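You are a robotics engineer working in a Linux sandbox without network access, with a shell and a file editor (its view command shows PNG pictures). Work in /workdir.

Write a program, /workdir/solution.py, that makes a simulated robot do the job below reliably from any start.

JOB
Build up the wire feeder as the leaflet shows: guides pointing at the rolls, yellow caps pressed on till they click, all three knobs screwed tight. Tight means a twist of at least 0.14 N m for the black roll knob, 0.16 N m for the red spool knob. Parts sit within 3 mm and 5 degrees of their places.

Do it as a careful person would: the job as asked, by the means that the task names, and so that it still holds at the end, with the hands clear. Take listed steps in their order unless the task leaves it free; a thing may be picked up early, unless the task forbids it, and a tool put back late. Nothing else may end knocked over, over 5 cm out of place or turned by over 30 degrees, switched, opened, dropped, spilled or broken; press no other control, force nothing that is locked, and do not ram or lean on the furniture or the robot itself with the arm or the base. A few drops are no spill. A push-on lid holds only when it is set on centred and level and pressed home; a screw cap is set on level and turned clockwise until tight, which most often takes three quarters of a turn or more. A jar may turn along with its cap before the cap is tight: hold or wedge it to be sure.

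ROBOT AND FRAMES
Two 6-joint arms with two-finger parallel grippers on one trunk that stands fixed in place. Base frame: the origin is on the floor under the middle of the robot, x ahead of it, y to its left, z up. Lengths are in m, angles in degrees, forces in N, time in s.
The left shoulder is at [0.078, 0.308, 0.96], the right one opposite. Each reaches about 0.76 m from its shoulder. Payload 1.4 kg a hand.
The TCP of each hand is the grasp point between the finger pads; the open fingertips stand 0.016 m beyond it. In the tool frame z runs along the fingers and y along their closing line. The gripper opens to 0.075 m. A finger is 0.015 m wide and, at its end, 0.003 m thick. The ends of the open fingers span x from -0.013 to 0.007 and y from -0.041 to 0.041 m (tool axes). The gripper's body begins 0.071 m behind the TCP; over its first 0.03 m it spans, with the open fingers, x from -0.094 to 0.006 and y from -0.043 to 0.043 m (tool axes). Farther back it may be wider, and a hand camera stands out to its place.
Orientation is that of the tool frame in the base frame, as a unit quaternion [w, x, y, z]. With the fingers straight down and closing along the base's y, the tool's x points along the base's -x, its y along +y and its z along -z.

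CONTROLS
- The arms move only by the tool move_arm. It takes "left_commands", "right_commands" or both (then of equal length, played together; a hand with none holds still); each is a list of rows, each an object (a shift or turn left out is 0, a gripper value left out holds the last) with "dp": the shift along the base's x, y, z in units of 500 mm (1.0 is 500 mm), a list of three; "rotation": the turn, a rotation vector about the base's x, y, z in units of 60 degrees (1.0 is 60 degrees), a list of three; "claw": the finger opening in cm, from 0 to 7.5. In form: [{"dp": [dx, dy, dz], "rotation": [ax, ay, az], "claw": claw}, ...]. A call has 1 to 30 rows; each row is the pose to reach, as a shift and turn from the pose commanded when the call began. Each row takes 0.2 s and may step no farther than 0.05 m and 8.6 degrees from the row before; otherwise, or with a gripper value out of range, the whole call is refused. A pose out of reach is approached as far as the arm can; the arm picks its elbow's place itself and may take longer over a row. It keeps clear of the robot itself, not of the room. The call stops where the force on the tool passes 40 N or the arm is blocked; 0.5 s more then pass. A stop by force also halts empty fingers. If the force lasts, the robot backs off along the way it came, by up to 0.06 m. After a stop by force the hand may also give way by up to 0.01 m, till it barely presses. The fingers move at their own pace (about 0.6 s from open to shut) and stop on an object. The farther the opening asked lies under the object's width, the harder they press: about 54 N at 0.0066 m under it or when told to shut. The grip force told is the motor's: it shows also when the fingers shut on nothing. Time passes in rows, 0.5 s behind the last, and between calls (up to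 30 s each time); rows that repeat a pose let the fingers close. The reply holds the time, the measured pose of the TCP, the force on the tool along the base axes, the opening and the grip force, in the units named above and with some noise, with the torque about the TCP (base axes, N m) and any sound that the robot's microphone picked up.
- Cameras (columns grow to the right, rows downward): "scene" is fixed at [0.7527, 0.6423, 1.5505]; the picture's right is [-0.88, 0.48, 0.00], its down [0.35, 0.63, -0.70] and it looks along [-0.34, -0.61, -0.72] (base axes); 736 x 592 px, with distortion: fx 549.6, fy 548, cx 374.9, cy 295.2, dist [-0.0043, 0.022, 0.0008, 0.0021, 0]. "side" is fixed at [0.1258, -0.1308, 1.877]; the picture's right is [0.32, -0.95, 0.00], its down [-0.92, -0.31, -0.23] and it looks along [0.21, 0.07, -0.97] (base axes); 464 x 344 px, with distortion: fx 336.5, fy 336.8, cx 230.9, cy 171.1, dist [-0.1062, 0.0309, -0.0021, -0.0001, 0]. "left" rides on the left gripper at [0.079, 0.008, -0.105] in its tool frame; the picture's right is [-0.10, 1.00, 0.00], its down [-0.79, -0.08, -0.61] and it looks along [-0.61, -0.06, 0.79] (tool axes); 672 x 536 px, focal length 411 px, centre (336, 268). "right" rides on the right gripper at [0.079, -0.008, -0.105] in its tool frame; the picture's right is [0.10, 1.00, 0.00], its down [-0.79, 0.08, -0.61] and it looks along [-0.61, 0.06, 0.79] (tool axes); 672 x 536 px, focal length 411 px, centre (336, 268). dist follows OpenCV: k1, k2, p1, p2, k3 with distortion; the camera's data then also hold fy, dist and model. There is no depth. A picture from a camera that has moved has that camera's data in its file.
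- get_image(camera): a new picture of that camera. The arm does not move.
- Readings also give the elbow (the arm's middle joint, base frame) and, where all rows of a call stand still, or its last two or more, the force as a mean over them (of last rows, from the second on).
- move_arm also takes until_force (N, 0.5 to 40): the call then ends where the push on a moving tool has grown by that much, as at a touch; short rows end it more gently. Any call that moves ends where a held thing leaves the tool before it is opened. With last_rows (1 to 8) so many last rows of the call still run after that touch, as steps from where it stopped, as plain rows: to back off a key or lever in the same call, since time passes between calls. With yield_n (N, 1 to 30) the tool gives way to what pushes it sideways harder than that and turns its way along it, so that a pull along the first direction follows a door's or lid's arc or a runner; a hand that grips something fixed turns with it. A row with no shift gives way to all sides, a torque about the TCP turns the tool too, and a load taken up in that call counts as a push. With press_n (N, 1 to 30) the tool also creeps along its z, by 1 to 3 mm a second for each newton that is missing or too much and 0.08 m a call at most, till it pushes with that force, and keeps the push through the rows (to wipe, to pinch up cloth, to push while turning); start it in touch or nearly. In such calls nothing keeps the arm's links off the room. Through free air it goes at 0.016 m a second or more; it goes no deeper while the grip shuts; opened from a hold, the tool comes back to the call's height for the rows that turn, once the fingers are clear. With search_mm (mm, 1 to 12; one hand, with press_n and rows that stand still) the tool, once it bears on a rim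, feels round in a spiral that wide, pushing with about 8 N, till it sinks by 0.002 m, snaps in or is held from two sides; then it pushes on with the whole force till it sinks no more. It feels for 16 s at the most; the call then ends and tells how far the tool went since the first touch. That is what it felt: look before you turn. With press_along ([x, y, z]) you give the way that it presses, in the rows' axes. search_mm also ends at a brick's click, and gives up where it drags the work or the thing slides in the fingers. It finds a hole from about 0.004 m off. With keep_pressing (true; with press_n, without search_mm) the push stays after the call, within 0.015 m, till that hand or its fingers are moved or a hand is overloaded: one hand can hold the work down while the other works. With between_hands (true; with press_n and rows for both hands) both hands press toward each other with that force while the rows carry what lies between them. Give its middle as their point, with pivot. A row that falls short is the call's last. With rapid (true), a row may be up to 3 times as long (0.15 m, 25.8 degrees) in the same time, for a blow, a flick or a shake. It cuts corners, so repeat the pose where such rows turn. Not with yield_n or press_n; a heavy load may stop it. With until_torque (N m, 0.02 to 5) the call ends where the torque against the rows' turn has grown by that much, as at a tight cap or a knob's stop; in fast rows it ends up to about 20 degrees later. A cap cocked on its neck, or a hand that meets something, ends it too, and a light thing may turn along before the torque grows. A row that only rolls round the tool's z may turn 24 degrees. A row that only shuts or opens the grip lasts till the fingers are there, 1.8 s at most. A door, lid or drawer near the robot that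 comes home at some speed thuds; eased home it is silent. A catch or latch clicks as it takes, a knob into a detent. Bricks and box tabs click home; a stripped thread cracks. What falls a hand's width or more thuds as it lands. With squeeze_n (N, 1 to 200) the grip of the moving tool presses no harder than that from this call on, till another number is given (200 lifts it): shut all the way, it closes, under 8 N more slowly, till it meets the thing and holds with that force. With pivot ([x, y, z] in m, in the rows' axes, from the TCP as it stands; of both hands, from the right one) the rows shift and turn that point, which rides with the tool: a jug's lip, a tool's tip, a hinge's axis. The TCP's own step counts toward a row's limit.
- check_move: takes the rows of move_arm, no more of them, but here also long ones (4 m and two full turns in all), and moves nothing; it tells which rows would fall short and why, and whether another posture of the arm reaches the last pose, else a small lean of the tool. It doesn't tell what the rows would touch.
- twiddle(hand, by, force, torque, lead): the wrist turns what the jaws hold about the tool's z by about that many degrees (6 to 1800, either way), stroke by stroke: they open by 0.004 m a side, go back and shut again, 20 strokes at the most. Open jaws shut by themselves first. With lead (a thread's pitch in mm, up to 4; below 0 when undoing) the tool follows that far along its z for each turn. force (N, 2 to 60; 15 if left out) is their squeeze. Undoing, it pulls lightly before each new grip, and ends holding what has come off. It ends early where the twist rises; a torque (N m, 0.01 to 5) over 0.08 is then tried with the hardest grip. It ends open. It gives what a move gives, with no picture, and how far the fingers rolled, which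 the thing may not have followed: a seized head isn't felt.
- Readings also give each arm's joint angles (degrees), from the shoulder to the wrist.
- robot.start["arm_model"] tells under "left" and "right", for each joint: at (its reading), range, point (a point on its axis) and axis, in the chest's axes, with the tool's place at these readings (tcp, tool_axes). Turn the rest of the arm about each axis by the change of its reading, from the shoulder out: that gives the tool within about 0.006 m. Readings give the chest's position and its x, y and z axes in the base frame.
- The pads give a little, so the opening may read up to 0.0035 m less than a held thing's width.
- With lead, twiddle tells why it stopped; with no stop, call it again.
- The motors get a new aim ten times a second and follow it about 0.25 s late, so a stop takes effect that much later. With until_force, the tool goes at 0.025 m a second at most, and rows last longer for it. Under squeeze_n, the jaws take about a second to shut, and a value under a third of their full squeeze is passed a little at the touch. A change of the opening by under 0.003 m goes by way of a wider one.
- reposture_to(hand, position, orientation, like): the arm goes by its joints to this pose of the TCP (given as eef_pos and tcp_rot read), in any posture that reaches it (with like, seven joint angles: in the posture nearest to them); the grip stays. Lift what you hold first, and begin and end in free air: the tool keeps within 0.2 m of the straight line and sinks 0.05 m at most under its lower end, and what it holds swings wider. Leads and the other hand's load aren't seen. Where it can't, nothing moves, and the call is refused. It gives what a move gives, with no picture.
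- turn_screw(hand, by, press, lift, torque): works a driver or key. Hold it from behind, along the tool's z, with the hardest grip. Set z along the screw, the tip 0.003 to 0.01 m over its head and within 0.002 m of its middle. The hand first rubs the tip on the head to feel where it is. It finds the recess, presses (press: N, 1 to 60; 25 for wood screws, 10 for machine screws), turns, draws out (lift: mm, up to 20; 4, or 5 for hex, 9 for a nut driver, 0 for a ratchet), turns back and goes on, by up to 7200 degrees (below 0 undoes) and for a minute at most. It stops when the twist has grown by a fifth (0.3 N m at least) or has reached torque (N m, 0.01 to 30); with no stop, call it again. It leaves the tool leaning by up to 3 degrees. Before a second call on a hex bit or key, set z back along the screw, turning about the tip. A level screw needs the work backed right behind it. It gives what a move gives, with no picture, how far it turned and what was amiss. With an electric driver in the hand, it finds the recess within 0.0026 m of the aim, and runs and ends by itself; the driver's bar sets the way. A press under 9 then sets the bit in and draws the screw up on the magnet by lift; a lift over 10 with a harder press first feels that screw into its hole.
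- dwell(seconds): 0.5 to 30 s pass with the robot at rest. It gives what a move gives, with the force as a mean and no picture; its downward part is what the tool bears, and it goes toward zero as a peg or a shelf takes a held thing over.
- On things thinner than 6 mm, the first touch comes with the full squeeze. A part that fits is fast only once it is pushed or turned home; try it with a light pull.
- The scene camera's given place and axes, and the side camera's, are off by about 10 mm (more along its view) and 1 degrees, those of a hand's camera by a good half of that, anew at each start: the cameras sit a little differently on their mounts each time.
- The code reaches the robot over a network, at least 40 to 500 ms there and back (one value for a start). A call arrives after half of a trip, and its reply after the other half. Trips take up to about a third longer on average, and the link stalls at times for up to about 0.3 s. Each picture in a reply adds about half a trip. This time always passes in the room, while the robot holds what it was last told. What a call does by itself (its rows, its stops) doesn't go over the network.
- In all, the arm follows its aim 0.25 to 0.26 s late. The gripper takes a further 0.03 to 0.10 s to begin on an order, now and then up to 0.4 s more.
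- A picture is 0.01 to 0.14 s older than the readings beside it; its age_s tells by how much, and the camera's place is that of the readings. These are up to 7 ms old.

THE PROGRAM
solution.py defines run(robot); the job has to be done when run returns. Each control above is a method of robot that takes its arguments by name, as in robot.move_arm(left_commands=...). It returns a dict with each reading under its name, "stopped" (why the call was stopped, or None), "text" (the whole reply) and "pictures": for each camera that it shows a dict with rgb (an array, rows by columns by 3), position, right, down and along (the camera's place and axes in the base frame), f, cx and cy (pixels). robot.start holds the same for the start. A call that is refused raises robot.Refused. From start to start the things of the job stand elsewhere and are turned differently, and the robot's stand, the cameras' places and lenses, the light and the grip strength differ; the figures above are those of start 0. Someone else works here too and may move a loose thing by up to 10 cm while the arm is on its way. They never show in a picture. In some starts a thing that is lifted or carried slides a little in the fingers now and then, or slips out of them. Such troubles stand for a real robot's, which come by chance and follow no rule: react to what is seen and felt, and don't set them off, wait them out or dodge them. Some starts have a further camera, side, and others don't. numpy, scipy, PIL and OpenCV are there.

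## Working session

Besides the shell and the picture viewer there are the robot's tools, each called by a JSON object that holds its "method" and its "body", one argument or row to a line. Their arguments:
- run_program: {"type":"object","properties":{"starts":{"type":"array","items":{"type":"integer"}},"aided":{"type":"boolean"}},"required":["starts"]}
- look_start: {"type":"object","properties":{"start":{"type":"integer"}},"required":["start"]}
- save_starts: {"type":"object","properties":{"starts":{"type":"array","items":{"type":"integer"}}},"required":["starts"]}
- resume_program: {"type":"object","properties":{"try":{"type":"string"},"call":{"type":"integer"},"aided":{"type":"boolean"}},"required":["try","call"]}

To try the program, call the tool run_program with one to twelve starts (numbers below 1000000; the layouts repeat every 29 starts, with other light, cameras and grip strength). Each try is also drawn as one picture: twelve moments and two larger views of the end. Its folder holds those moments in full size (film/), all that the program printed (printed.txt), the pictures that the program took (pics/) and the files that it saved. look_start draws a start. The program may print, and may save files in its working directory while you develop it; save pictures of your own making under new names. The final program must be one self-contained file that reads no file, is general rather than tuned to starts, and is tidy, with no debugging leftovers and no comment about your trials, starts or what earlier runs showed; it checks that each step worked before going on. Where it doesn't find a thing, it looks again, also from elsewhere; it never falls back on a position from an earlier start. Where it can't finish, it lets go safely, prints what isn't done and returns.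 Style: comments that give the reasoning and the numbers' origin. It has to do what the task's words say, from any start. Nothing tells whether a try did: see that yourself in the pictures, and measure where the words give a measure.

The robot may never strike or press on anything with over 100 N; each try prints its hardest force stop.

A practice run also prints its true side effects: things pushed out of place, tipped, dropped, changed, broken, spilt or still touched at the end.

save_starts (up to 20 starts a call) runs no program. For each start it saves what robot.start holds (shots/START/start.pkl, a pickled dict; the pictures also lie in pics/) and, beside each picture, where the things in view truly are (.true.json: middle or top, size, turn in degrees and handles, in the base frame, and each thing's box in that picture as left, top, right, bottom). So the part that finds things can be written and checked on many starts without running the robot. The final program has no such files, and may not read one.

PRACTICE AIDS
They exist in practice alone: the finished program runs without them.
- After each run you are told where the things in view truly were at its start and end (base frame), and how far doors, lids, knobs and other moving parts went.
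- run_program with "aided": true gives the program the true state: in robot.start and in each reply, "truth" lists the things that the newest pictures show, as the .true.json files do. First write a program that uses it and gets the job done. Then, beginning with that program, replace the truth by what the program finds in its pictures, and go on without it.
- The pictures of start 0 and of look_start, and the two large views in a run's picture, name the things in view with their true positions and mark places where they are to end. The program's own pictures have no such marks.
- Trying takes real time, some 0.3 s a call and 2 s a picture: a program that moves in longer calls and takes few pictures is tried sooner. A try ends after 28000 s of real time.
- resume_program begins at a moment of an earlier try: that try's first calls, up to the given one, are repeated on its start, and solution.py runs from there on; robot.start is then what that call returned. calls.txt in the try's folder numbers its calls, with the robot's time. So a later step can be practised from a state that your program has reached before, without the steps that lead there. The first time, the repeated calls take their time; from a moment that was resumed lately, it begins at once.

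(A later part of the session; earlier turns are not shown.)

```bash
cd /workdir; ls; ls src dev runs | head -150; wc -l src/*; cat src/p7_job.py
```

```text
dev
pics
runs
shots
solution.py
src
start0
v
dev:
D.pkl
LF.pkl
PL.pkl
X0.pkl
ba0.pkl
ba0.py
ba1.pkl
ba1.py
ba2.pkl
ba2.py
bias.py
build.py
calls.py
dims.py
dist.py
e1.py
e2.py
e3.py
e4.py
e5.py
e_common.py
ed.py
edge0.py
fing.py
fing2.py
fr.py
fr2.py
fr3.py
geo.py
harness.py
k2.pkl
kfit.py
kfit2.py
kfit3.py
kin0.py
logs.py
mont.py
o1.txt
o2.txt
parts0.py
parts1.pkl
parts1.py
pics.py
pk.py
plantest.py
plates.pkl
plot.py
rl.py
sol.py
src_v1
src_v2
sync.py
t.py
t2.py
t3.py
truth.py
views.py
views15.pkl

runs:
003_start1
004_start0
005_start0
005_start29
006_start0
007_start58
008_start58
009_start58
010_start58
011_start0
012_start0
013_start0
013_start1
013_start12
013_start4
014_start0
014_start29
014_start58
014_start87
015_start1
015_start11
015_start6
015_start9
016_start14
016_start17
016_start22
016_start9
017_start10
017_start11
017_start14
017_start15
017_start17
017_start2
017_start20
017_start22
017_start27
017_start4
017_start6
017_start9
018_start0
018_start10
018_start11
018_start9
019_start10
019_start11
019_start13
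019_start15
019_start17
019_start2
019_start20
019_start22
019_start23
019_start27
019_start4
019_start7

src:
p1_geometry.py
p2_shapes.py
p3_models.py
p4_vision.py
p5_arm.py
p6_plan.py
p7_job.py
  152 src/p1_geometry.py
  107 src/p2_shapes.py
  160 src/p3_models.py
  289 src/p4_vision.py
  343 src/p5_arm.py
  253 src/p6_plan.py
  670 src/p7_job.py
 1974 total


# -------------------------------------------------------------------------- job

TURNING_GAP = 13 * MM       # how much wider than a knob the fingers open to go back round it
TURNING_STEP = 7            # degrees a row
THREAD_TURNS = 6            # 7.5 mm of M8 thread on the studs, 9 mm of M10 on the spindle
TIGHT = 0.55                # N m as read: the job's 0.14 or 0.16, plus up to 0.3 of joint friction, plus margin


class Job:
    def __init__(self, robot):
        self.robot, self.calibration = robot, Calibration()
        self.arms = [Arm(robot, side, self.calibration) for side in SIDES]
        self.workers = []       # the arms that could be calibrated
        self.bench = Bench(self.calibration)
        self.random = self.bench.random
        self.last_seen = None       # where the part that is being fitted was last known to be

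    # ---- moving

    def travel(self, arm, goal, claw=None):
        """Takes the arm to a posture by a clear way, with the other arm out of it."""
        for other in self.arms:
            if other is not arm and goal is not arm.parked:
                self.park(other)
        # Fast moves stray from their path, so they begin and end well above anything near.
        points, end = moving_points(arm, max(arm.opening, claw or 0)), arm.tool_at(goal)
        rise, drop = (self.bench.headroom(points, T) for T in (arm.tool, end))
        if rise:
            arm.go(shift(z=rise) @ arm.tool, 10 * MM)
        for _ in range(2):
            arm.restate(arm.command)
            self.check_grip(arm)
            arrived = arm.hurry(self.bench.route(arm, arm.towards(shift(z=drop) @ end) if drop else goal, points), claw)
            self.check_grip(arm)
            if arrived:
                break
        else:
            raise Setback("the arm was stopped on its way")
        arm.restate(arm.command)
        if drop:
            arm.go(end, 8 * MM, dwell=2)

    def park(self, arm):
        if np.abs(arm.q - arm.parked).max() > 5 * DEG:
            self.travel(arm, arm.parked, OPEN)

    @staticmethod
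    def settle(arm, T, tolerance, any_height=False):
        """Trims the hand onto T, and tells how far off it stays."""
        for tries in range(4):
            aim = arm.tool_at(arm.towards(shift(z=arm.tool[2, 3] - T[2, 3]) @ T)) if any_height else T
            off, turned = norm(untwist(inv(aim) @ arm.tool).reshape(2, 3))
            trace("settle", untwist(inv(aim) @ arm.tool) * U, any_height)
            if tries == 3 or (off < tolerance and turned < 3 * DEG):
                return off
            if off < 7 * MM and turned < 3 * DEG:
                arm.nudge(aim)
            else:
                arm.go(aim)

    def reach_down(self, arm, T):
        """Lowers the open fingers round a part."""
        self.settle(arm, T, 2.5 * MM, any_height=True)
        above = arm.tool
        arm.go(T)
        if self.settle(arm, T, 2.5 * MM) > 6 * MM:
            arm.go(above)
            raise Setback("the fingers do not get round the part")

    # ---- looking

    @staticmethod
    def sweep(arm, turn=0.0):
        """Postures, high and close to the shoulder, from which the camera covers the table ahead."""
        near, far = (0, 5, -10, 0, 0), (15, -5, -32, 0, 0)
        return [np.r_[np.clip(swing + turn * arm.outwards, -50, 100) * arm.outwards, rest] * DEG
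                for swing, rest in ((35, near), (-35, near), (-50, far), (-20, far), (10, far), (40, far))]

    def find_feeder(self):
        """Finds the plate and the leaflet roughly, from the fixed cameras or else from the hands'."""
        def pictures():
            for camera in sorted(set(self.robot.start["pictures"]) - set(SIDES)):
                yield Picture(self.robot.get_image(camera=camera)["pictures"][camera])
            for arm in self.arms:
                for q in self.sweep(arm):
                    self.travel(arm, q)
                    yield arm.look()

        found = False
        for pic in pictures():
            fit = find_plate(pic, 0.78)     # a workbench's usual height, plus the plate
            if fit is None or fit.score < 0.6:
                continue
            T, found = pic.T @ fit.view, True
            self.calibration.x[:4] = *T[:3, 3], yaw_of(T)
            self.calibration.unpack()
            pic.T = self.bench.plate @ inv(fit.view)
            leaflet = find_leaflet(pic, self.bench.plate)
            trace("plate", fit.score, T[:3, 3], "leaflet", leaflet.score, leaflet.count)
            if leaflet.score > 0.8 and leaflet.count > 80:
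                self.bench.leaflet = inv(fit.view) @ leaflet.view
                break
        return found

    def calibrate(self, arm):
        """Looks at the plate from six postures that differ as much as the arm allows."""
        plate = self.bench.plate
        target, postures = apply(plate, (0.02, 0, 0)), []
        for distances in ((0.26, 0.34), (0.42, 0.5)):
            if len(postures) < 12:
                postures += [q for q, T in arm.viewpoints(target, distances)
                             if T[2, 3] > target[2] + 0.11 and apply(inv(plate), T[:3, 3])[1] < 0]
        chosen = [arm.q]
        for _ in range(min(6, len(postures))):
            chosen.append(max(postures, key=lambda q: norm((np.array(chosen) - q) * (1, 1, 1, 1, 1, 0.6)).min()))
        views = []
        for q in sorted(chosen[1:], key=lambda q: q[5]):
            self.travel(arm, q)
            pic = arm.look()
            if arm.sight_plate(pic):
                views.append((pic, inv(self.bench.plate) @ pic.T))
        for pic, camera in views:
            pic.T = self.bench.plate @ camera
            self.take_stock(pic)
        trace("calibrated", arm.side, len(views), self.calibration.x[:4] * U[:4])
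        return len(views) >= 3

    def take_stock(self, pic, lost=None, expected=None):
        """Brings the list of loose parts up to date. A `lost` kind is also sought tipped over and on the plate."""
        bench = self.bench
        plate, *others = [(shape, inv(pic.T) @ T) for shape, T in bench.fixed()]
        hand = pic.in_front[:1]

        def over_plate(place):
            return (np.abs(apply(inv(bench.plate), place)[:2]) < (0.17, 0.08)).all()

        def on_table(place):
            return min(norm((place - base)[:2]) for base in BASE.values()) < 0.85 and not over_plate(place)

        pic.in_front = hand + others + [plate]
        seen = spot_parts(pic, KINDS, bench.table, on_table)
        if lost:
            seen += spot_parts(pic, [lost], bench.table, on_table, tipped=True)
        if expected:
            pic.in_front = hand
            fit = match_part(pic, expected.kind, [inv(pic.T) @ expected.T], 8 * MM, spread(4, 2, 0.5, 10), True)
            tracked = Sighting(judge(pic, expected.kind, fit), expected.kind, pic.T @ fit.view, norm(fit.view[:3, 3]))
            if not any(part.score > 0.5 and upright(part.T) and norm(part.middle - tracked.middle) < 0.01 for part in seen):
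                trace("tracked", tracked.score, fit.score)
                seen.append(tracked)
            pic.in_front = hand + others + [plate]
        hidden = pic.silhouette(pic.in_front)

        def gone(part):
            outline = pic.silhouette([(part.kind.shape, inv(pic.T) @ part.T)]) > hidden
            return outline.sum() > 150 and (pic.colours[outline] == TABLE).mean() > 0.9

        bench.loose = [part for part in bench.loose if not gone(part)]
        for part in sorted((part for part in seen if part.score > 0.5), key=lambda part: part.score + 0.1 * upright(part.T)):
            # Two parts can't share a place: the nearer, or else the clearer, view of it counts. Upright is likelier.
            same = [old for old in bench.loose if norm(old.middle - part.middle) < max(old.kind.radius, part.kind.radius) + 5 * MM]
            if all(part.range < max(old.range + 0.03, 0.25) for old in same):
                bench.loose = [old for old in bench.loose if old not in same] + [part]
                bench.table_top.append(part.T[:3, 3])
                trace("seen", part)
        return [part for part in seen if part in bench.loose]

    def survey(self, arm):
        """Pictures of the arm's side of the table, which lies square to the plate; no two surveys are alike."""
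        for q in self.sweep(arm, wrap(yaw_of(self.bench.plate) + np.pi / 2) / DEG + self.random.uniform(-8, 8)):
            self.travel(arm, q, OPEN)
            yield arm, arm.look()

    def views_of(self, target, count, arms=None):
        """Pictures of a place, from close by and steeply above as far as can be, each from another side."""
        def cost(arm, q, eye, hindrances):
            return (norm(eye - target) + norm((eye - target)[:2]) / 2 + 0.2 * hindrances + 0.05 * norm(q - arm.q)
                    + sum(max(0, 0.15 - norm(eye - other)) for other in used) + 0.05 * self.random.random())

        views, used = [], []
        for arm in arms or self.workers:
            for q, T in arm.viewpoints(target, (0.22, 0.3, 0.4)):
                if self.bench.hand_room(arm, T, OPEN) > 0.029:
                    eye = (T @ arm.mount)[:3, 3]
                    views.append((arm, q, eye, self.bench.in_the_way(eye, target)))
        for _ in range(count if views else 0):
            arm, q, eye, _ = min(views, key=lambda view: cost(*view))
            used.append(eye)
            self.travel(arm, q, OPEN)
            yield arm, arm.look()

    def on_seat(self, arm, pic, seat):
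        """The part that this picture shows on its seat or stuck above it, if any."""
        kind = seat.kind
        self.align(arm, pic)
        pic.in_front[1:] = [(shape, inv(pic.T) @ T) for shape, T in self.bench.fixed(seat)[1:]]
        home = inv(pic.T) @ self.bench.seated(seat)
        poses = [shift(z=z * MM) @ spin(turn * DEG) for z in np.arange(0, seat.mouth - seat.foot + 2, 2.5)
                 for turn in range(0, kind.period, min(seat.any_turn, 180))]
        if kind in GUIDES:      # one that is knocked wedges in its socket at 13 degrees
            poses += [pose(rz(a) @ rx(13 * DEG) @ rz(-a), (0, 0, 5 * MM)) @ shift(z=-3 * MM) for a in np.arange(4) * np.pi / 2]
        fit = max((Fit(pic, kind.shape, home @ T, spread(0.4, 2, 0.7, 5)) for T in poses), key=lambda fit: fit.score)
        inside = pic.silhouette([(kind.shape, fit.view)]) > pic.silhouette(pic.in_front[:1])
        score = fit.score * min(1, (pic.colours[inside] == kind.colour).sum() / (0.6 * inside.sum() + 1))
        trace("on seat", kind.name, score, fit.count, untwist(inv(home) @ fit.view) * U)
        # The edges of an empty seat alone can score a little over a half.
        return Sighting(score, kind, pic.T @ fit.view, norm(fit.view[:3, 3])) if score > 0.57 else None

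    def is_placed(self, part, seat):
        """Whether a part sits as the job asks. A knob need only stand on its thread; a cap must have clicked."""
        if part is None or seat.kind in KNOBS:
            return part is not None
        miss = inv(self.bench.seated(seat)) @ part.T
        turned = seat.any_turn >= 180 and abs(wrap(yaw_of(miss), seat.any_turn * DEG)) > 10 * DEG
        return miss[2, 3] < 2.5 * MM and tilt_of(miss) < 5 * DEG and not turned and (seat.kind is not CAP or self.clicked())

    def clicked(self):
        return any("snap" in sound or "click" in sound for arm in self.arms for sound in arm.sounds)

    def search(self, seat):
        """Looks for a part that has gone astray. True if it turns out to be in its place."""
        bench, kind = self.bench, seat.kind
        place = apply(bench.seated(seat), kind.middle)
        for arm, pic in self.views_of(place, 3 if norm((place - self.last_seen)[:2]) < 0.02 else 0):
            part = self.on_seat(arm, pic, seat)
            if self.is_placed(part, seat):
                bench.loose = [other for other in bench.loose if norm((other.middle - place)[:2]) > 0.01]
                return True
            self.take_stock(pic, kind)
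            if part:
                bench.loose = [other for other in bench.loose if norm(other.middle - part.middle) > 0.02] + [part]
        needed = sum(other.kind is kind for other in bench.missing)
        views = itertools.chain(self.views_of(np.r_[self.last_seen[:2], bench.table + 0.02], 2), *map(self.survey, self.workers))
        while sum(part.kind is kind for part in bench.loose) < needed and (view := next(views, None)):
            self.take_stock(view[1], kind)
        return False

    def inspect_guides(self):
        """The guides stand loose in their sockets: one that is seen knocked askew has to be fitted again."""
        bench, doubtful = self.bench, []
        for arm, pic in self.views_of(apply(bench.seated(SEATS[1]), MIDDLE.middle), 1):
            doubtful = [seat for seat in bench.fitted
                        if seat.kind in GUIDES and not self.is_placed(self.on_seat(arm, pic, seat), seat)]
        for seat in doubtful:
            bench.fitted.remove(seat)
            bench.loose = [part for part in bench.loose if part.kind is not seat.kind]
            self.last_seen = bench.seated(seat)[:3, 3]
            try:
                self.search(seat)
            finally:
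                if not any(part.kind is seat.kind for part in bench.loose):
                    bench.fitted.append(seat)

    def check_load(self, arm):
        """Measures how the part sits in the hand and, where the plate shows, where the hand is."""
        pic, kind = arm.look(), arm.load
        guess = inv(arm.mount) @ arm.held
        fit = match_part(pic, kind, [guess], 2 * MM, spread(1.5, 1.5, 0.7, 2))
< truncated lines 404-502 >
    def let_go(self, arm):
        """Opens the fingers and draws them up clear of the part."""
        rise = arm.load.height if arm.load else 0.025
        if arm.load:
            self.last_seen, arm.load = arm.part[:3, 3], None
        arm.send([arm.joints])      # without its leads the arm doesn't spring aside when it is freed
        arm.open(self.widest_opening(arm, arm.tool, min(arm.opening + MM, 65 * MM)))
        arm.go(shift(z=rise + 5 * MM) @ arm.tool, dwell=2)

    def set_down(self, arm, goal):
        self.travel(arm, arm.towards(shift(z=15 * MM) @ goal @ inv(arm.held)))
        arm.go(shift(z=-4 * MM) @ goal @ inv(arm.held), 3 * MM)
        kind = arm.load
        self.let_go(arm)
        self.bench.loose.append(Sighting(0.5, kind, goal, 1.0))
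        self.look_closely(arm, self.bench.loose[-1])

    def rake(self, move):
        """Hooks the shut fingertips over an edge of the part and draws it nearer."""
        arm, way = move.arm, (move.goal - move.part.T)[:3, 3]
        self.travel(arm, arm.towards(shift(z=25 * MM) @ move.hold), 0)
        part = self.look_closely(arm, move.part)
        if part is None:
            return
        T = shift(*(part.middle - move.part.middle)) @ move.hold
        self.settle(arm, arm.tool_at(arm.towards(shift(z=14 * MM) @ T)), 3 * MM)
        arm.go(T, 4 * MM)
        trace("hooked", (arm.tool - T)[:3, 3] / MM)
        # The first 15 mm take up the slack and the arm's give. 4 N keep the fingertips from riding over the edge.
        pull = way + 15 * MM * unit(way)
        arm.follow([arm.towards(shift(*pull * share) @ T) for share in eased(norm(pull) / (6 * MM))], force=4)
        trace("raked", (arm.tool - T)[:3, 3] / MM, pull / MM)
        arm.send([arm.joints])
        arm.go(shift(*(-10 * MM * unit(way))[:2], T[2, 3] + 30 * MM - arm.tool[2, 3]) @ arm.tool)
        self.bench.forget(part)
        self.take_stock(arm.look())

    # ---- fitting

    def line_up(self, arm, seat, goal):
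        """Brings the part over its seat and pecks till it drops into the mouth."""
        def peck(aim, stray=(0, 0)):
            heading = yaw_of(arm.part if seat.any_turn < 90 else goal)
            arm.peck(pose(rz(heading), aim + (*stray, 0)))
            self.check_grip(arm)
            trace("peck", arm, shift(*aim) @ spin(heading), np.array(stray) / MM)

        def depth(aim):
            miss = aim - arm.part[:3, 3]
            return miss[2] if norm(miss[:2]) < 4.5 * MM else 0

        mouth = goal[:3, 3] + (0, 0, (seat.mouth - seat.foot) * MM)
        for attempt in range(3):
            self.hover(arm, seat, goal)
            peck(mouth)
            if depth(mouth) > 3.5 * MM:
                return
            # The camera judges distance worst. With the part resting on the rim beside the mouth,
            # its height is known, and that fixes its place along the line of sight.
            sight = unit((arm.part - arm.tool @ arm.mount)[:3, 3])
            ahead = unit(sight[:2])
            aside = np.array([-ahead[1], ahead[0]])
            for _ in range(3):
                peck(mouth, 3.2 * MM * aside)
                if (arm.part[:2, 3] - mouth[:2]) @ aside > 2.3 * MM:
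                    break
            self.check_load(arm)
            rim = arm.part[2, 3] - mouth[2]
            aim = mouth + np.r_[sight[:2] * rim * sight[2] / (sight[2] ** 2 + 0.1), rim]
            trace("rim", rim / MM, (aim - mouth) / MM)
            for n in range(7):
                # The chamfers catch from about 1 mm off. After each miss the aim strays a little more.
                peck(aim, self.random.normal(0, n * (0.2 + 0.1 * attempt) * MM, 2) @ (ahead, 0.6 * aside))
                if 0.8 * MM < depth(aim) < 2.3 * MM:
                    arm.press(3, 1.3 * DEG)
                    trace("shake", arm, shift(*aim) @ spin(yaw_of(arm.part)))
                if depth(aim) > 2.3 * MM:
                    return
        raise Setback("the part does not find its seat")

    def hover(self, arm, seat, goal):
        """Holds the part upright just over the mouth, as checked by the hand's camera."""
        over = shift(z=(seat.top - seat.foot + 10) * MM) @ goal
        if norm((arm.part - over)[:2, 3]) > 15 * MM:
            self.travel(arm, arm.towards(over @ inv(arm.held)))
        else:
            arm.go(over @ inv(arm.held), dwell=2)
        for _ in range(3):
            self.check_grip(arm)
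            self.check_load(arm)
            miss = untwist(inv(over) @ arm.part)
            trace("over", arm, over)
            if norm(miss[:2]) < 3.5 * MM and norm(miss[3:5]) < 1.3 * DEG:
                break
            if arm.nearest(goal @ inv(arm.held))[1] < -2 * MM:
                raise Setback("the part has shifted too far in the fingers")
            arm.go(over @ inv(arm.held), dwell=2)
        if seat.top > seat.mouth:
            arm.go(shift(z=(seat.mouth - seat.foot + 5) * MM) @ goal @ inv(arm.held), 3 * MM)

    def slide_home(self, arm, seat, goal):
        """Lowers a part that is in its mouth, and works it down where it sticks."""
        for n in range(8):
            if n % 2:
                arm.press(3, (1.2 + 0.15 * n) * DEG, (2 + 0.5 * n) * DEG)
            else:
                heading = yaw_of(arm.part if seat.any_turn < 90 else goal)
                arm.go(pose(rz(heading), goal[:3, 3] - (0, 0, 2 * MM)) @ inv(arm.held), 3 * MM, until_force=14)
            self.check_grip(arm)
            if n == 3:
                self.check_load(arm)
            trace("slide", arm, goal)
            if arm.part[2, 3] - goal[2, 3] < (1.5 + 0.5 * min(n, 3)) * MM:
                return
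        raise Setback("the part sticks on its way down")

    def press_cap(self, arm, goal):
        for force in (8, 13, 18, 22):
            arm.press(force)
            trace("cap", arm, goal, force)
            if self.clicked():
                return
        raise Setback("the cap does not click")

    def start_thread(self, arm, goal):
        """Gives a knob its first part of a turn, so that it stays on when let go."""
        arm.press(5)
        trace("pressed", arm, goal)
        axis, T = shift(*arm.part[:3, 3]), arm.tool
        path = (arm.solve(axis @ spin(-a * DEG) @ inv(axis) @ T) for a in range(5, 61, 5))
        clear = itertools.takewhile(lambda q: q is not None and self.bench.hand_room(arm, arm.tool_at(q), arm.opening + 0.01) > 0, path)
        arm.follow([arm.joints, *clear], force=2)
        trace("first turn", arm, goal)

    def turning_plan(self, seat):
        """The arm and the run of holds, in clockwise order, that turn a knob farthest in one stroke."""
        bench, best = self.bench, (-np.inf, None, None)
        for arm, pitch in itertools.product(self.workers, range(10, 56, 5)):
            # A grip 10 mm above the seat suits the knob all the way down its 8 to 9 mm of thread.
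            place = shift(*bench.seated(seat)[:3, 3])
            circle = [Hold(arm.bearing(place[:3, 3]) / DEG + turn, pitch, seat.kind.holds[0][1], 10)
                      for turn in range(98, -99, -TURNING_STEP)]
            for fine, run in itertools.groupby(circle, lambda hold: (
                    arm.solve(place @ hold.T, 7 * MM, 5 * DEG) is not None
                    and bench.hand_room(arm, place @ hold.T, hold.width + TURNING_GAP) > 4 * MM)):
                run = list(run)
                if fine and len(run) > 3:
                    best = max(best, (len(run) - pitch / 4, arm, run), key=lambda plan: plan[0])
        if best[1] is None:
            raise Setback("no arm can turn the knob")
        return best[1:]

    def screw_down(self, seat):
        """Turns a knob clockwise, stroke by stroke, till it is tight."""
        arm, run = self.turning_plan(seat)
        trace("turning", arm.side, len(run), run[0].pitch)
        place, opening = shift(*self.bench.seated(seat)[:3, 3]), run[0].width + TURNING_GAP
        knob = Sighting(1, seat.kind, self.bench.seated(seat, seat.mouth), 0)
        self.bench.loose.append(knob)
        try:
            self.travel(arm, arm.towards(shift(z=36 * MM) @ place @ run[0].T), opening)
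        finally:
            self.bench.forget(knob)
        self.align(arm, arm.look())
        self.reach_down(arm, place @ run[0].T)
        path, turned, stiff = [arm.towards(place @ hold.T) for hold in run], 0.0, False
        while not (stiff and self.tighten(arm, place, run[0])):
            # With 30 N the pads slip at about 0.5 N m, which spares the thread at its end.
            arm.shut(30)
            if turned > 1.6 * THREAD_TURNS:
                raise Setback("the knob does not get tight")
            self.check_width(arm, run[0])
            # Slipping pads walk off the knob within a third of a turn, so the twist is read more often than that.
            stiff = any(not arm.follow(path[n:n + 7], force=2 if turned < 0.5 else 0, until_torque=0.22) or arm.torque > 0.3
                        for n in range(1, len(path), 7))
            steps = int(np.argmin(norm(path - arm.joints)))
            turned += max(steps, 3) * TURNING_STEP / 360
            trace("turned", seat, turned, stiff, arm.torque, arm.opening / MM, apply(inv(place) @ arm.tool, (0, 0, 9 * MM)) / MM)
            self.check_width(arm, run[0])
            arm.open(opening)
            arm.follow(path[steps::-1])
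            arm.restate(arm.command)
            self.settle(arm, place @ run[0].T, 4 * MM)
        self.let_go(arm)
        knob = self.on_seat(arm, arm.look(), seat)
        if knob and knob.T[2, 3] > place[2, 3] + 4 * MM:
            raise Setback("the knob jams before it is down")

    def tighten(self, arm, place, hold):
        """Twists on with the full grip. True if the knob stands up to it."""
        arm.shut()
        self.check_width(arm, hold)
        T = arm.tool
        for lead in np.arange(3, 11) * DEG:
            arm.follow([arm.towards(place @ spin(-lead) @ inv(place) @ T)], dwell=1)
            gave = wrap(yaw_of(T) - yaw_of(arm.tool))
            trace("tighten", lead / DEG, gave / DEG, arm.torque)
            if gave > lead - DEG or gave > 5 * DEG:
                return False
            if arm.torque > TIGHT:
                return True
        return False

    def carry_out(self, move, seat):
        """Makes one move. True if the part is then seen in its place."""
        arm = move.arm
        trace("move", seat.kind.name, arm.side, move.cost, "HAN"[move.way], getattr(move.hold, "pitch", ""), getattr(move.hold, "width", 0) / MM, move.part.middle / MM, move.goal[:3, 3] / MM)
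        if move.way == NEARER:
            self.rake(move)
            return False
        if not self.pick(arm, move.part, move.hold):
            return False
        if move.way == ASIDE:
            self.set_down(arm, move.goal)
            return False
        self.line_up(arm, seat, move.goal)
        if seat.kind in KNOBS:
            self.start_thread(arm, move.goal)
        elif seat.kind is CAP:
            self.press_cap(arm, move.goal)
        else:
            self.slide_home(arm, seat, move.goal)
        self.let_go(arm)
        return self.is_placed(self.on_seat(arm, arm.look(), seat), seat) or self.search(seat)

    def back_off(self, arm, ways_home):
        """After a setback: puts what the hand still holds back on the table, and else just lets go."""
        if arm.load:
            with contextlib.suppress(Setback):
                self.check_grip(arm)
                self.lift(arm)
                hold = min(holds(arm.load), key=lambda hold: norm((hold.T @ arm.held - np.eye(4)).ravel()))
                take = Move(0, ASIDE, arm, Sighting(1, arm.load, arm.part, 0), hold, None)
                for move in sorted(self.bench.ways_aside([take], ways_home), key=lambda move: move.cost)[:1]:
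                    return self.set_down(arm, move.goal)
        if arm.claw == 0:
            self.let_go(arm)

    def fit(self, seat):
        """Gets one part onto its seat, however many moves that takes. False if it can't."""
        ways_home = self.bench.ways_home(self.workers, seat)
        self.last_seen, placed, lost, setbacks = apply(self.bench.plate, (0, -0.1, 0)), False, False, 0
        for arm in self.arms:
            arm.sounds.clear()
        for moves in range(24 if ways_home else 0):
            for arm in self.arms:
                arm.correction = np.eye(4)
            try:
                if lost:
                    placed, lost = self.search(seat), False
                if not placed:
                    move = self.bench.plan(self.workers, seat.kind, ways_home, max(setbacks, moves - 3) / 2)
                    if move is None:
                        raise Setback("the part is not found within reach")
                    self.last_seen = move.part.middle
                    placed = self.carry_out(move, seat)
                if placed:
                    if seat.kind in KNOBS:
                        self.screw_down(seat)
                    trace("done", seat)
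                    return True
            except Setback as setback:
                print(f"{seat.kind.name}: {setback}")
                for arm in self.workers:
                    self.back_off(arm, ways_home)
                lost, setbacks = True, setbacks + 1
                if setbacks > 7:
                    break
        return False

    def get_ready(self):
        """Finds the feeder, calibrates the arms on it and takes stock of the parts."""
        for arm in self.arms:
            arm.find_mount(Picture(self.robot.start["pictures"][arm.side]))
            arm.restate(arm.q)
            self.park(arm)
        if not self.find_feeder():
            raise Setback("the feeder's plate is not found")
        for arm in self.arms:
            if self.calibrate(arm):
                self.workers.append(arm)
                for _, pic in self.survey(arm):
                    self.take_stock(pic)
        trace("stock", self.bench)

    def build(self):
        """Takes the steps in their order. Each builds on those before it, so the first that fails ends the job."""
        bench = self.bench
        for _ in range(len(SEATS) + 4):
            if not bench.missing or not self.fit(seat := bench.missing[0]):
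                return
            bench.fitted.append(seat)
            if seat.kind in (ROLL, KNOB, CAP, STAR_KNOB) and all(other.kind is not seat.kind for other in bench.missing):
                with contextlib.suppress(Setback):
                    self.inspect_guides()

    def work(self):
        try:
            self.get_ready()
            self.build()
        except Setback as setback:
            print(setback)
        for arm in self.arms:
            with contextlib.suppress(Setback):
                self.park(arm)
        missing = [seat.kind.name for seat in self.bench.missing]
        print("Not done: " + ", ".join(missing) if missing else "The wire feeder is built up.")


def run(robot):
    Job(robot).work()
```

```bash
cd /workdir; cat src/p6_plan.py
```

```text
# --------------------------------------------------------------------- planning

FINGERTIP = np.array([5, 0, 16.4]) * MM       # the corner that is lowest when the hand leans back


@lru_cache(None)
def hand_points(side, opening_mm):
    """Points on the hand in the tool frame: the fingers as seen, the body and the camera with 3 to 4 mm to spare."""
    def grid(*ranges):
        return np.array(list(itertools.product(*(np.linspace(*numbers) for numbers in ranges))))

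    z = np.r_[16.4:-30:-3, -30:-71:-8]
    back, thick = (np.interp(-z, (-16.4, 11.4, 43, 71), sizes) for sizes in ((-9, -30, -58, -82), (3, 7.6, 20.6, 30)))
    outline = ((0, 0), (0, 0.5), (0, 1), (0.25, 0.8), (0.5, 0.6), (0.75, 0.4), (1, 0.2), (0.5, 0))
    fingers = [np.c_[6.5 + a * (back - 6.5), sign * (opening_mm / 2 + b * thick), z] for a, b in outline for sign in (-1, 1)]
    body, motor = grid((-98, 10, 6), (-47, 47, 6), (-105, -67, 2)), grid((-128, 0, 5), (-50, 50, 5), (-205, -140, 2))
    camera = apply(camera_mount(side), grid((-13, 13, 4), (-13, 13, 4), (-33, 3, 4)) * MM)
    return np.vstack([np.vstack(fingers + [body, motor]) * MM, camera])


def moving_points(arm, opening):
    """Points on the hand and on what it holds."""
    points = hand_points(arm.side, round(opening / MM))
    points = np.vstack([points[points[:, 2] > 15 * MM], points[::3]])
    if arm.load:
        corners = arm.load.shape.corners
        points = np.vstack([points, apply(arm.held, np.vstack([corners, corners * (0.5, 0.5, 1), (0, 0, 0)]))])
    return points


class Hold:
    """A grip on a part: the hand leant back by `pitch`, its lowest corner at `floor`, the part's axis 7 mm up the pads."""

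    def __init__(self, heading, pitch, width, floor, x=0, y=0):
        z = floor + 7.4 * np.cos(pitch * DEG) + 6.4 * abs(np.sin(pitch * DEG))
        self.T = pose(leaning(heading * DEG, pitch), np.array([x, y, z]) * MM) @ shift(z=-9 * MM)
        self.heading, self.pitch, self.width = heading * DEG, pitch, width * MM


@lru_cache(None)
def holds(kind):
    # The finer steps are where the camera nears the table and each degree adds 3 mm of reach.
    return [Hold(heading, pitch, *sizes) for pitch in (*range(-180, 180, 5), 48, 52, 54, 57)
            for headings, *sizes in kind.holds for heading in headings]


def upright(T):
    return tilt_of(T) < 15 * DEG


# A part goes HOME to its seat, ASIDE onto the table for another hold or hand, or is drawn NEARER.
# goal is its pose after the move. When it is drawn, hold is the pose of the tool that hooks it.
HOME, ASIDE, NEARER = range(3)
Move = namedtuple("Move", "cost way arm part hold goal")


class Bench:
    """What is known to stand where, and the ways in which the arms can handle it."""

    def __init__(self, calibration):
        self.calibration, self.leaflet = calibration, None
        self.loose, self.fitted = [], []
        self.random = np.random.default_rng(0)
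        self.table_top = []     # places where parts have stood, so the table is known to reach there

    @property
    def plate(self):
        return self.calibration.plate

    @property
    def table(self):
        return self.plate[2, 3] - PLATE_HEIGHT

    def seated(self, seat, height=None):
        return self.plate @ pose(rz(seat.turn * DEG), np.r_[seat.xy, seat.foot if height is None else height] * MM)

    @property
    def missing(self):
        return [seat for seat in SEATS if seat not in self.fitted]

    def fixed(self, but=None):
        """(shape, pose) of the plate and of all else that is no loose part."""
        things = [(PLATE, self.plate), (TRUNK, np.eye(4))]
        things += [(seat.kind.shape, self.seated(seat)) for seat in self.fitted if seat is not but]
        return things + ([] if self.leaflet is None else [(LEAFLET, self.plate @ self.leaflet)])

    def things(self, but=None):
        return self.fixed() + [(part.kind.shape, part.T) for part in self.loose if part is not but]

    def forget(self, part):
        self.loose = [other for other in self.loose if other is not part]

    def in_the_way(self, eye, target):
        """How many things stand in or near the line of sight."""
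        end = target + 0.025 * unit(eye - target)
        return sum(shape.hides(apply(inv(T), eye), apply(inv(T), [end]), 6 * MM)[0] for shape, T in self.things())

    def room(self, points, but=None, table=True):
        """How far these points stay from everything, up to 30 mm."""
        least = min(0.03, points[:, 2].min() - self.table) if table else 0.03
        for shape, T in self.things(but):
            near = points[norm(points - T[:3, 3]) < norm(shape.corners).max() + 0.03]
            if len(near):
                least = min(least, shape.distance(apply(inv(T), near)).min())
        return least

    def hand_room(self, arm, T, opening, but=None):
        """Room round the hand. The fingertips work close above flat faces, so they count as 5 mm higher."""
        points = hand_points(arm.side, round(opening / MM))
        return self.room(apply(T, points) + np.outer(points[:, 2] > 0, (0, 0, 5 * MM)), but)

    def part_room(self, part, T):
        return self.room(apply(T, part.kind.shape.points[::4]), part, table=False)

    def effort(self, arm, T, width, but=None):
        """How awkward a pose is for an arm: stretched, twisted or cramped. Infinite if it can't be had."""
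        q, spare = arm.nearest(T)
        if spare < 3 * MM or (q < LOWER + 2 * DEG).any() or (q > UPPER - 2 * DEG).any():
            return np.inf
        room = min(self.hand_room(arm, T, min(OPEN, width + gap), but) for gap in (0, 10 * MM))
        if room < 1.5 * MM:
            return np.inf
        return 3 * np.exp(-spare / 0.015) + 3 * np.exp(-room / (3 * MM)) + 0.25 * q[5] ** 2 + q[4] ** 2

    def ways_to_take(self, arm, part):
        """(effort, hold) for every way in which the arm can take the part: from above, closing level."""
        # No part can be fitted with the hand leant forwards: that is only for fetching it from close by.
        ways = [(self.effort(arm, part.T @ hold.T, hold.width, part) + upright(part.T) * max(0, -hold.pitch / 10), hold)
                for hold in holds(part.kind) if part.T[2] @ hold.T[:, 2] < -0.4 and abs(part.T[2] @ hold.T[:, 1]) < 0.2]
        return [way for way in ways if way[0] < np.inf]

    def ways_home(self, arms, seat):
        """For every arm and hold that can fit the part, the move with the easiest heading."""
        # The hand must get there from above, and with a knob it must be able to turn on clockwise.
        also = [shift(z=(seat.top - seat.foot + 8) * MM)]
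        also += [shift(z=(seat.mouth - seat.foot) * MM) @ spin(-30 * DEG)] * (seat.kind in KNOBS)
        known, moves = {}, {}
        for arm, hold in itertools.product(arms, (hold for hold in holds(seat.kind) if 0 <= hold.pitch <= 50)):
            for turn in range(0, 360, seat.any_turn):
                goal = self.seated(seat) @ spin(turn * DEG)
                key = arm, *np.round((goal @ hold.T).ravel(), 4)
                if key not in known:
                    known[key] = self.effort(arm, goal @ hold.T, hold.width)
                    if known[key] < np.inf:
                        known[key] = max(known[key], *(self.effort(arm, goal @ T @ hold.T, hold.width) for T in also))
                # The more the hand leans, the worse its camera judges the part's place.
                cost = known[key] + (hold.pitch / 26) ** 2
                if cost < (moves[arm, hold].cost if (arm, hold) in moves else np.inf):
                    moves[arm, hold] = Move(cost, HOME, arm, None, hold, goal)
        return moves

    def plan(self, arms, kind, ways_home, whim):
        """The best next move for a part of this kind. `whim` blurs the costs, so that what failed is varied."""
        parts = [part for part in self.loose if part.kind is kind]
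        takes = [Move(effort + whim * self.random.random(), ASIDE, arm, part, hold, None)
                 for part in parts for arm in arms for effort, hold in self.ways_to_take(arm, part)]
        moves = [home._replace(cost=take.cost + home.cost, part=take.part)
                 for take in takes if (home := ways_home.get((take.arm, take.hold)))]
        # Handling a part twice is reckoned as costly as fitting it with the hand leant by 40 degrees.
        worth = min((move.cost for move in moves), default=np.inf) - min(home.cost for home in ways_home.values())
        takes = [take._replace(cost=take.cost + 2.4) for take in takes if take.cost + 2.6 < worth]
        moves += self.ways_aside(sorted(takes, key=lambda take: take.cost)[:40], ways_home)
        if not moves:
            moves = [move for part in parts for arm in arms for move in self.ways_nearer(arm, part, whim)]
        return min(moves, key=lambda move: move.cost, default=None)

    def ways_aside(self, takes, ways_home):
        """A sample of the ways to set a part down: as upright as can be, and handy for an arm that can fit it."""
        outline = cv2.convexHull(np.float32(np.vstack([apply(self.plate, PLATE.corners), *self.table_top])[:, :2]))
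        moves = []
        for n in range(4000 if takes else 0):
            take = takes[n % len(takes)]
            arm, part, hold = take.arm, take.part, take.hold
            spot = np.r_[self.random.uniform(outline.min((0, 1)), outline.max((0, 1))), self.table]
            if cv2.pointPolygonTest(outline, spot[:2].tolist(), False) < 0:
                continue
            # The backs of the fingers limit the lean one way, the camera the other.
            R = leaning(arm.bearing(spot) + self.random.normal(0, 55 * DEG), np.clip(hold.pitch, -35, 65))
            R = R @ ry(-self.random.choice((0, 5, 10, 15, 20)) * DEG) if hold.pitch > 50 and not upright(part.T) else R
            goal = set_on(part.kind, R @ hold.T[:3, :3].T, spot)
            room = self.part_room(part, goal)
            cost = self.effort(arm, goal @ hold.T, hold.width, part) if room > 0.012 else np.inf
            if cost < np.inf:
                cost += norm(spot - part.middle) + tilt_of(goal) / (20 * DEG) + (0.03 - room) / 0.03
                moves.append(take._replace(cost=take.cost + cost + self.cost_from(part, goal, ways_home), goal=goal))
        return moves

    def cost_from(self, part, place, ways_home):
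        """The cost of fitting a part from a place; where no hold allows that, a guess that guides it nearer."""
        def guess(home):
            skew = wrap(yaw_of(place) + home.hold.heading - home.arm.bearing(place[:3, 3]))
            reach = 0.485 + 0.004 * home.hold.pitch * np.cos(skew)      # at table height, from the kinematics
            return home.cost + 0.5 * skew ** 2 + max(0, norm((place[:3, 3] - BASE[home.arm.side])[:2]) - reach) / 0.02

        likely = sorted(ways_home.values(), key=guess)[:3]
        return min(guess(likely[0]) + 5, *(home.cost + self.effort(home.arm, place @ home.hold.T, home.hold.width, part)
                                           for home in likely))

    def ways_nearer(self, arm, part, whim):
        """Ways to rake in a part that no hold reaches.

        Rolled so that its camera clears the table, the hand can lean much farther. Its shut
        fingertips hook behind the part's top or, failing that, into the hollow in its middle.
        """
        corners = apply(part.T, part.kind.shape.corners) - part.middle
        top = corners[corners[:, 2] > corners[:, 2].max() - 4 * MM]
        for turn in (0, -20, 20):
            heading = arm.bearing(part.middle) + turn * DEG
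            out = rz(heading)[:, 0]
            free = list(itertools.takewhile(lambda way: self.part_room(part, shift(*-way * out) @ part.T) > 6 * MM,
                                            np.arange(20, 81, 10) * MM))
            hooks = [(0, (top @ out).max() + 7 * MM)] + [(2, hollow * MM) for hollow in HOLLOWS.get(part.kind, ())]
            for (cost, beyond), pitch, roll in itertools.product(hooks, range(25, 74, 3), (0, -45, 45, -65, 65, -90, 90)):
                R = leaning(heading, pitch) @ rz(roll * DEG)
                T = pose(R, part.middle + beyond * out + (0, 0, top[:, 2].max() - 4 * MM) - R @ FINGERTIP)
                cost += self.effort(arm, T, 0, part) + pitch / 10 + whim * self.random.random()
                for way in free[::-1] if cost < np.inf else ():
                    if all(self.effort(arm, shift(*-s * out) @ T, 0, part) < np.inf for s in free if s <= way):
                        yield Move(cost - way / 0.02, NEARER, arm, part, T, shift(*-way * out) @ part.T)
                        break

    def headroom(self, points, T):
        """How far a hand at T must rise to be 15 mm clear of everything, as a fast move needs."""
        rises = np.arange(0, 61, 5) * MM
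        return rises[np.argmax([min(self.room(apply(T, points) + (0, 0, rise)), 15 * MM) for rise in rises])]

    def route(self, arm, goal, points):
        """Joint postures that lead to the goal: as directly as is safe, else up, in, across and down."""
        ends = [arm.tool, arm.tool_at(goal)]
        end_room = [self.room(apply(T, points)) for T in ends]
        best = -np.inf, None
        for level, back in ((0, 0), (0.03, 0), (0.07, 0), (0.11, 0), (0.14, 0), (0.14, 0.05), (0.16, 0.12), (0.2, 0.2)):
            legs = []
            for q, T in zip((arm.joints, goal), ends):
                rise = max(0, self.table + level - apply(T, points)[:, 2].min())
                inwards = rz(q[0]) @ (-np.clip(norm((T[:3, 3] - BASE[arm.side])[:2]) - 0.35, 0, back), 0, 0)
                steps = [(0, 0, z) for z in np.linspace(0, rise, int(np.ceil(rise / 0.03)) + 1)[1:]]
                steps += [inwards + (0, 0, rise)] if inwards.any() else []
                legs.append([q] + [arm.towards(shift(*step) @ T) for step in steps])
            path, margin = legs[0] + legs[1][::-1], np.inf
            for a, b in zip(path, path[1:]):
                for q in np.linspace(a, b, int(np.abs(b - a).max() / (2 * DEG)) + 2)[1:]:
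                    # Keep 20 mm off everything, and less only as the way nears its ends.
                    T = arm.tool_at(q)
                    wanted = min(0.02, *(room - 2 * MM + 0.5 * norm((T - end)[:2, 3]) for room, end in zip(end_room, ends)))
                    margin = min(margin, self.room(apply(T, points)) - wanted)
            if margin > 0:
                return path
            best = max(best, (margin, path), key=lambda way: way[0])
        trace("tight route", best[0] / MM)
        return best[1]
```

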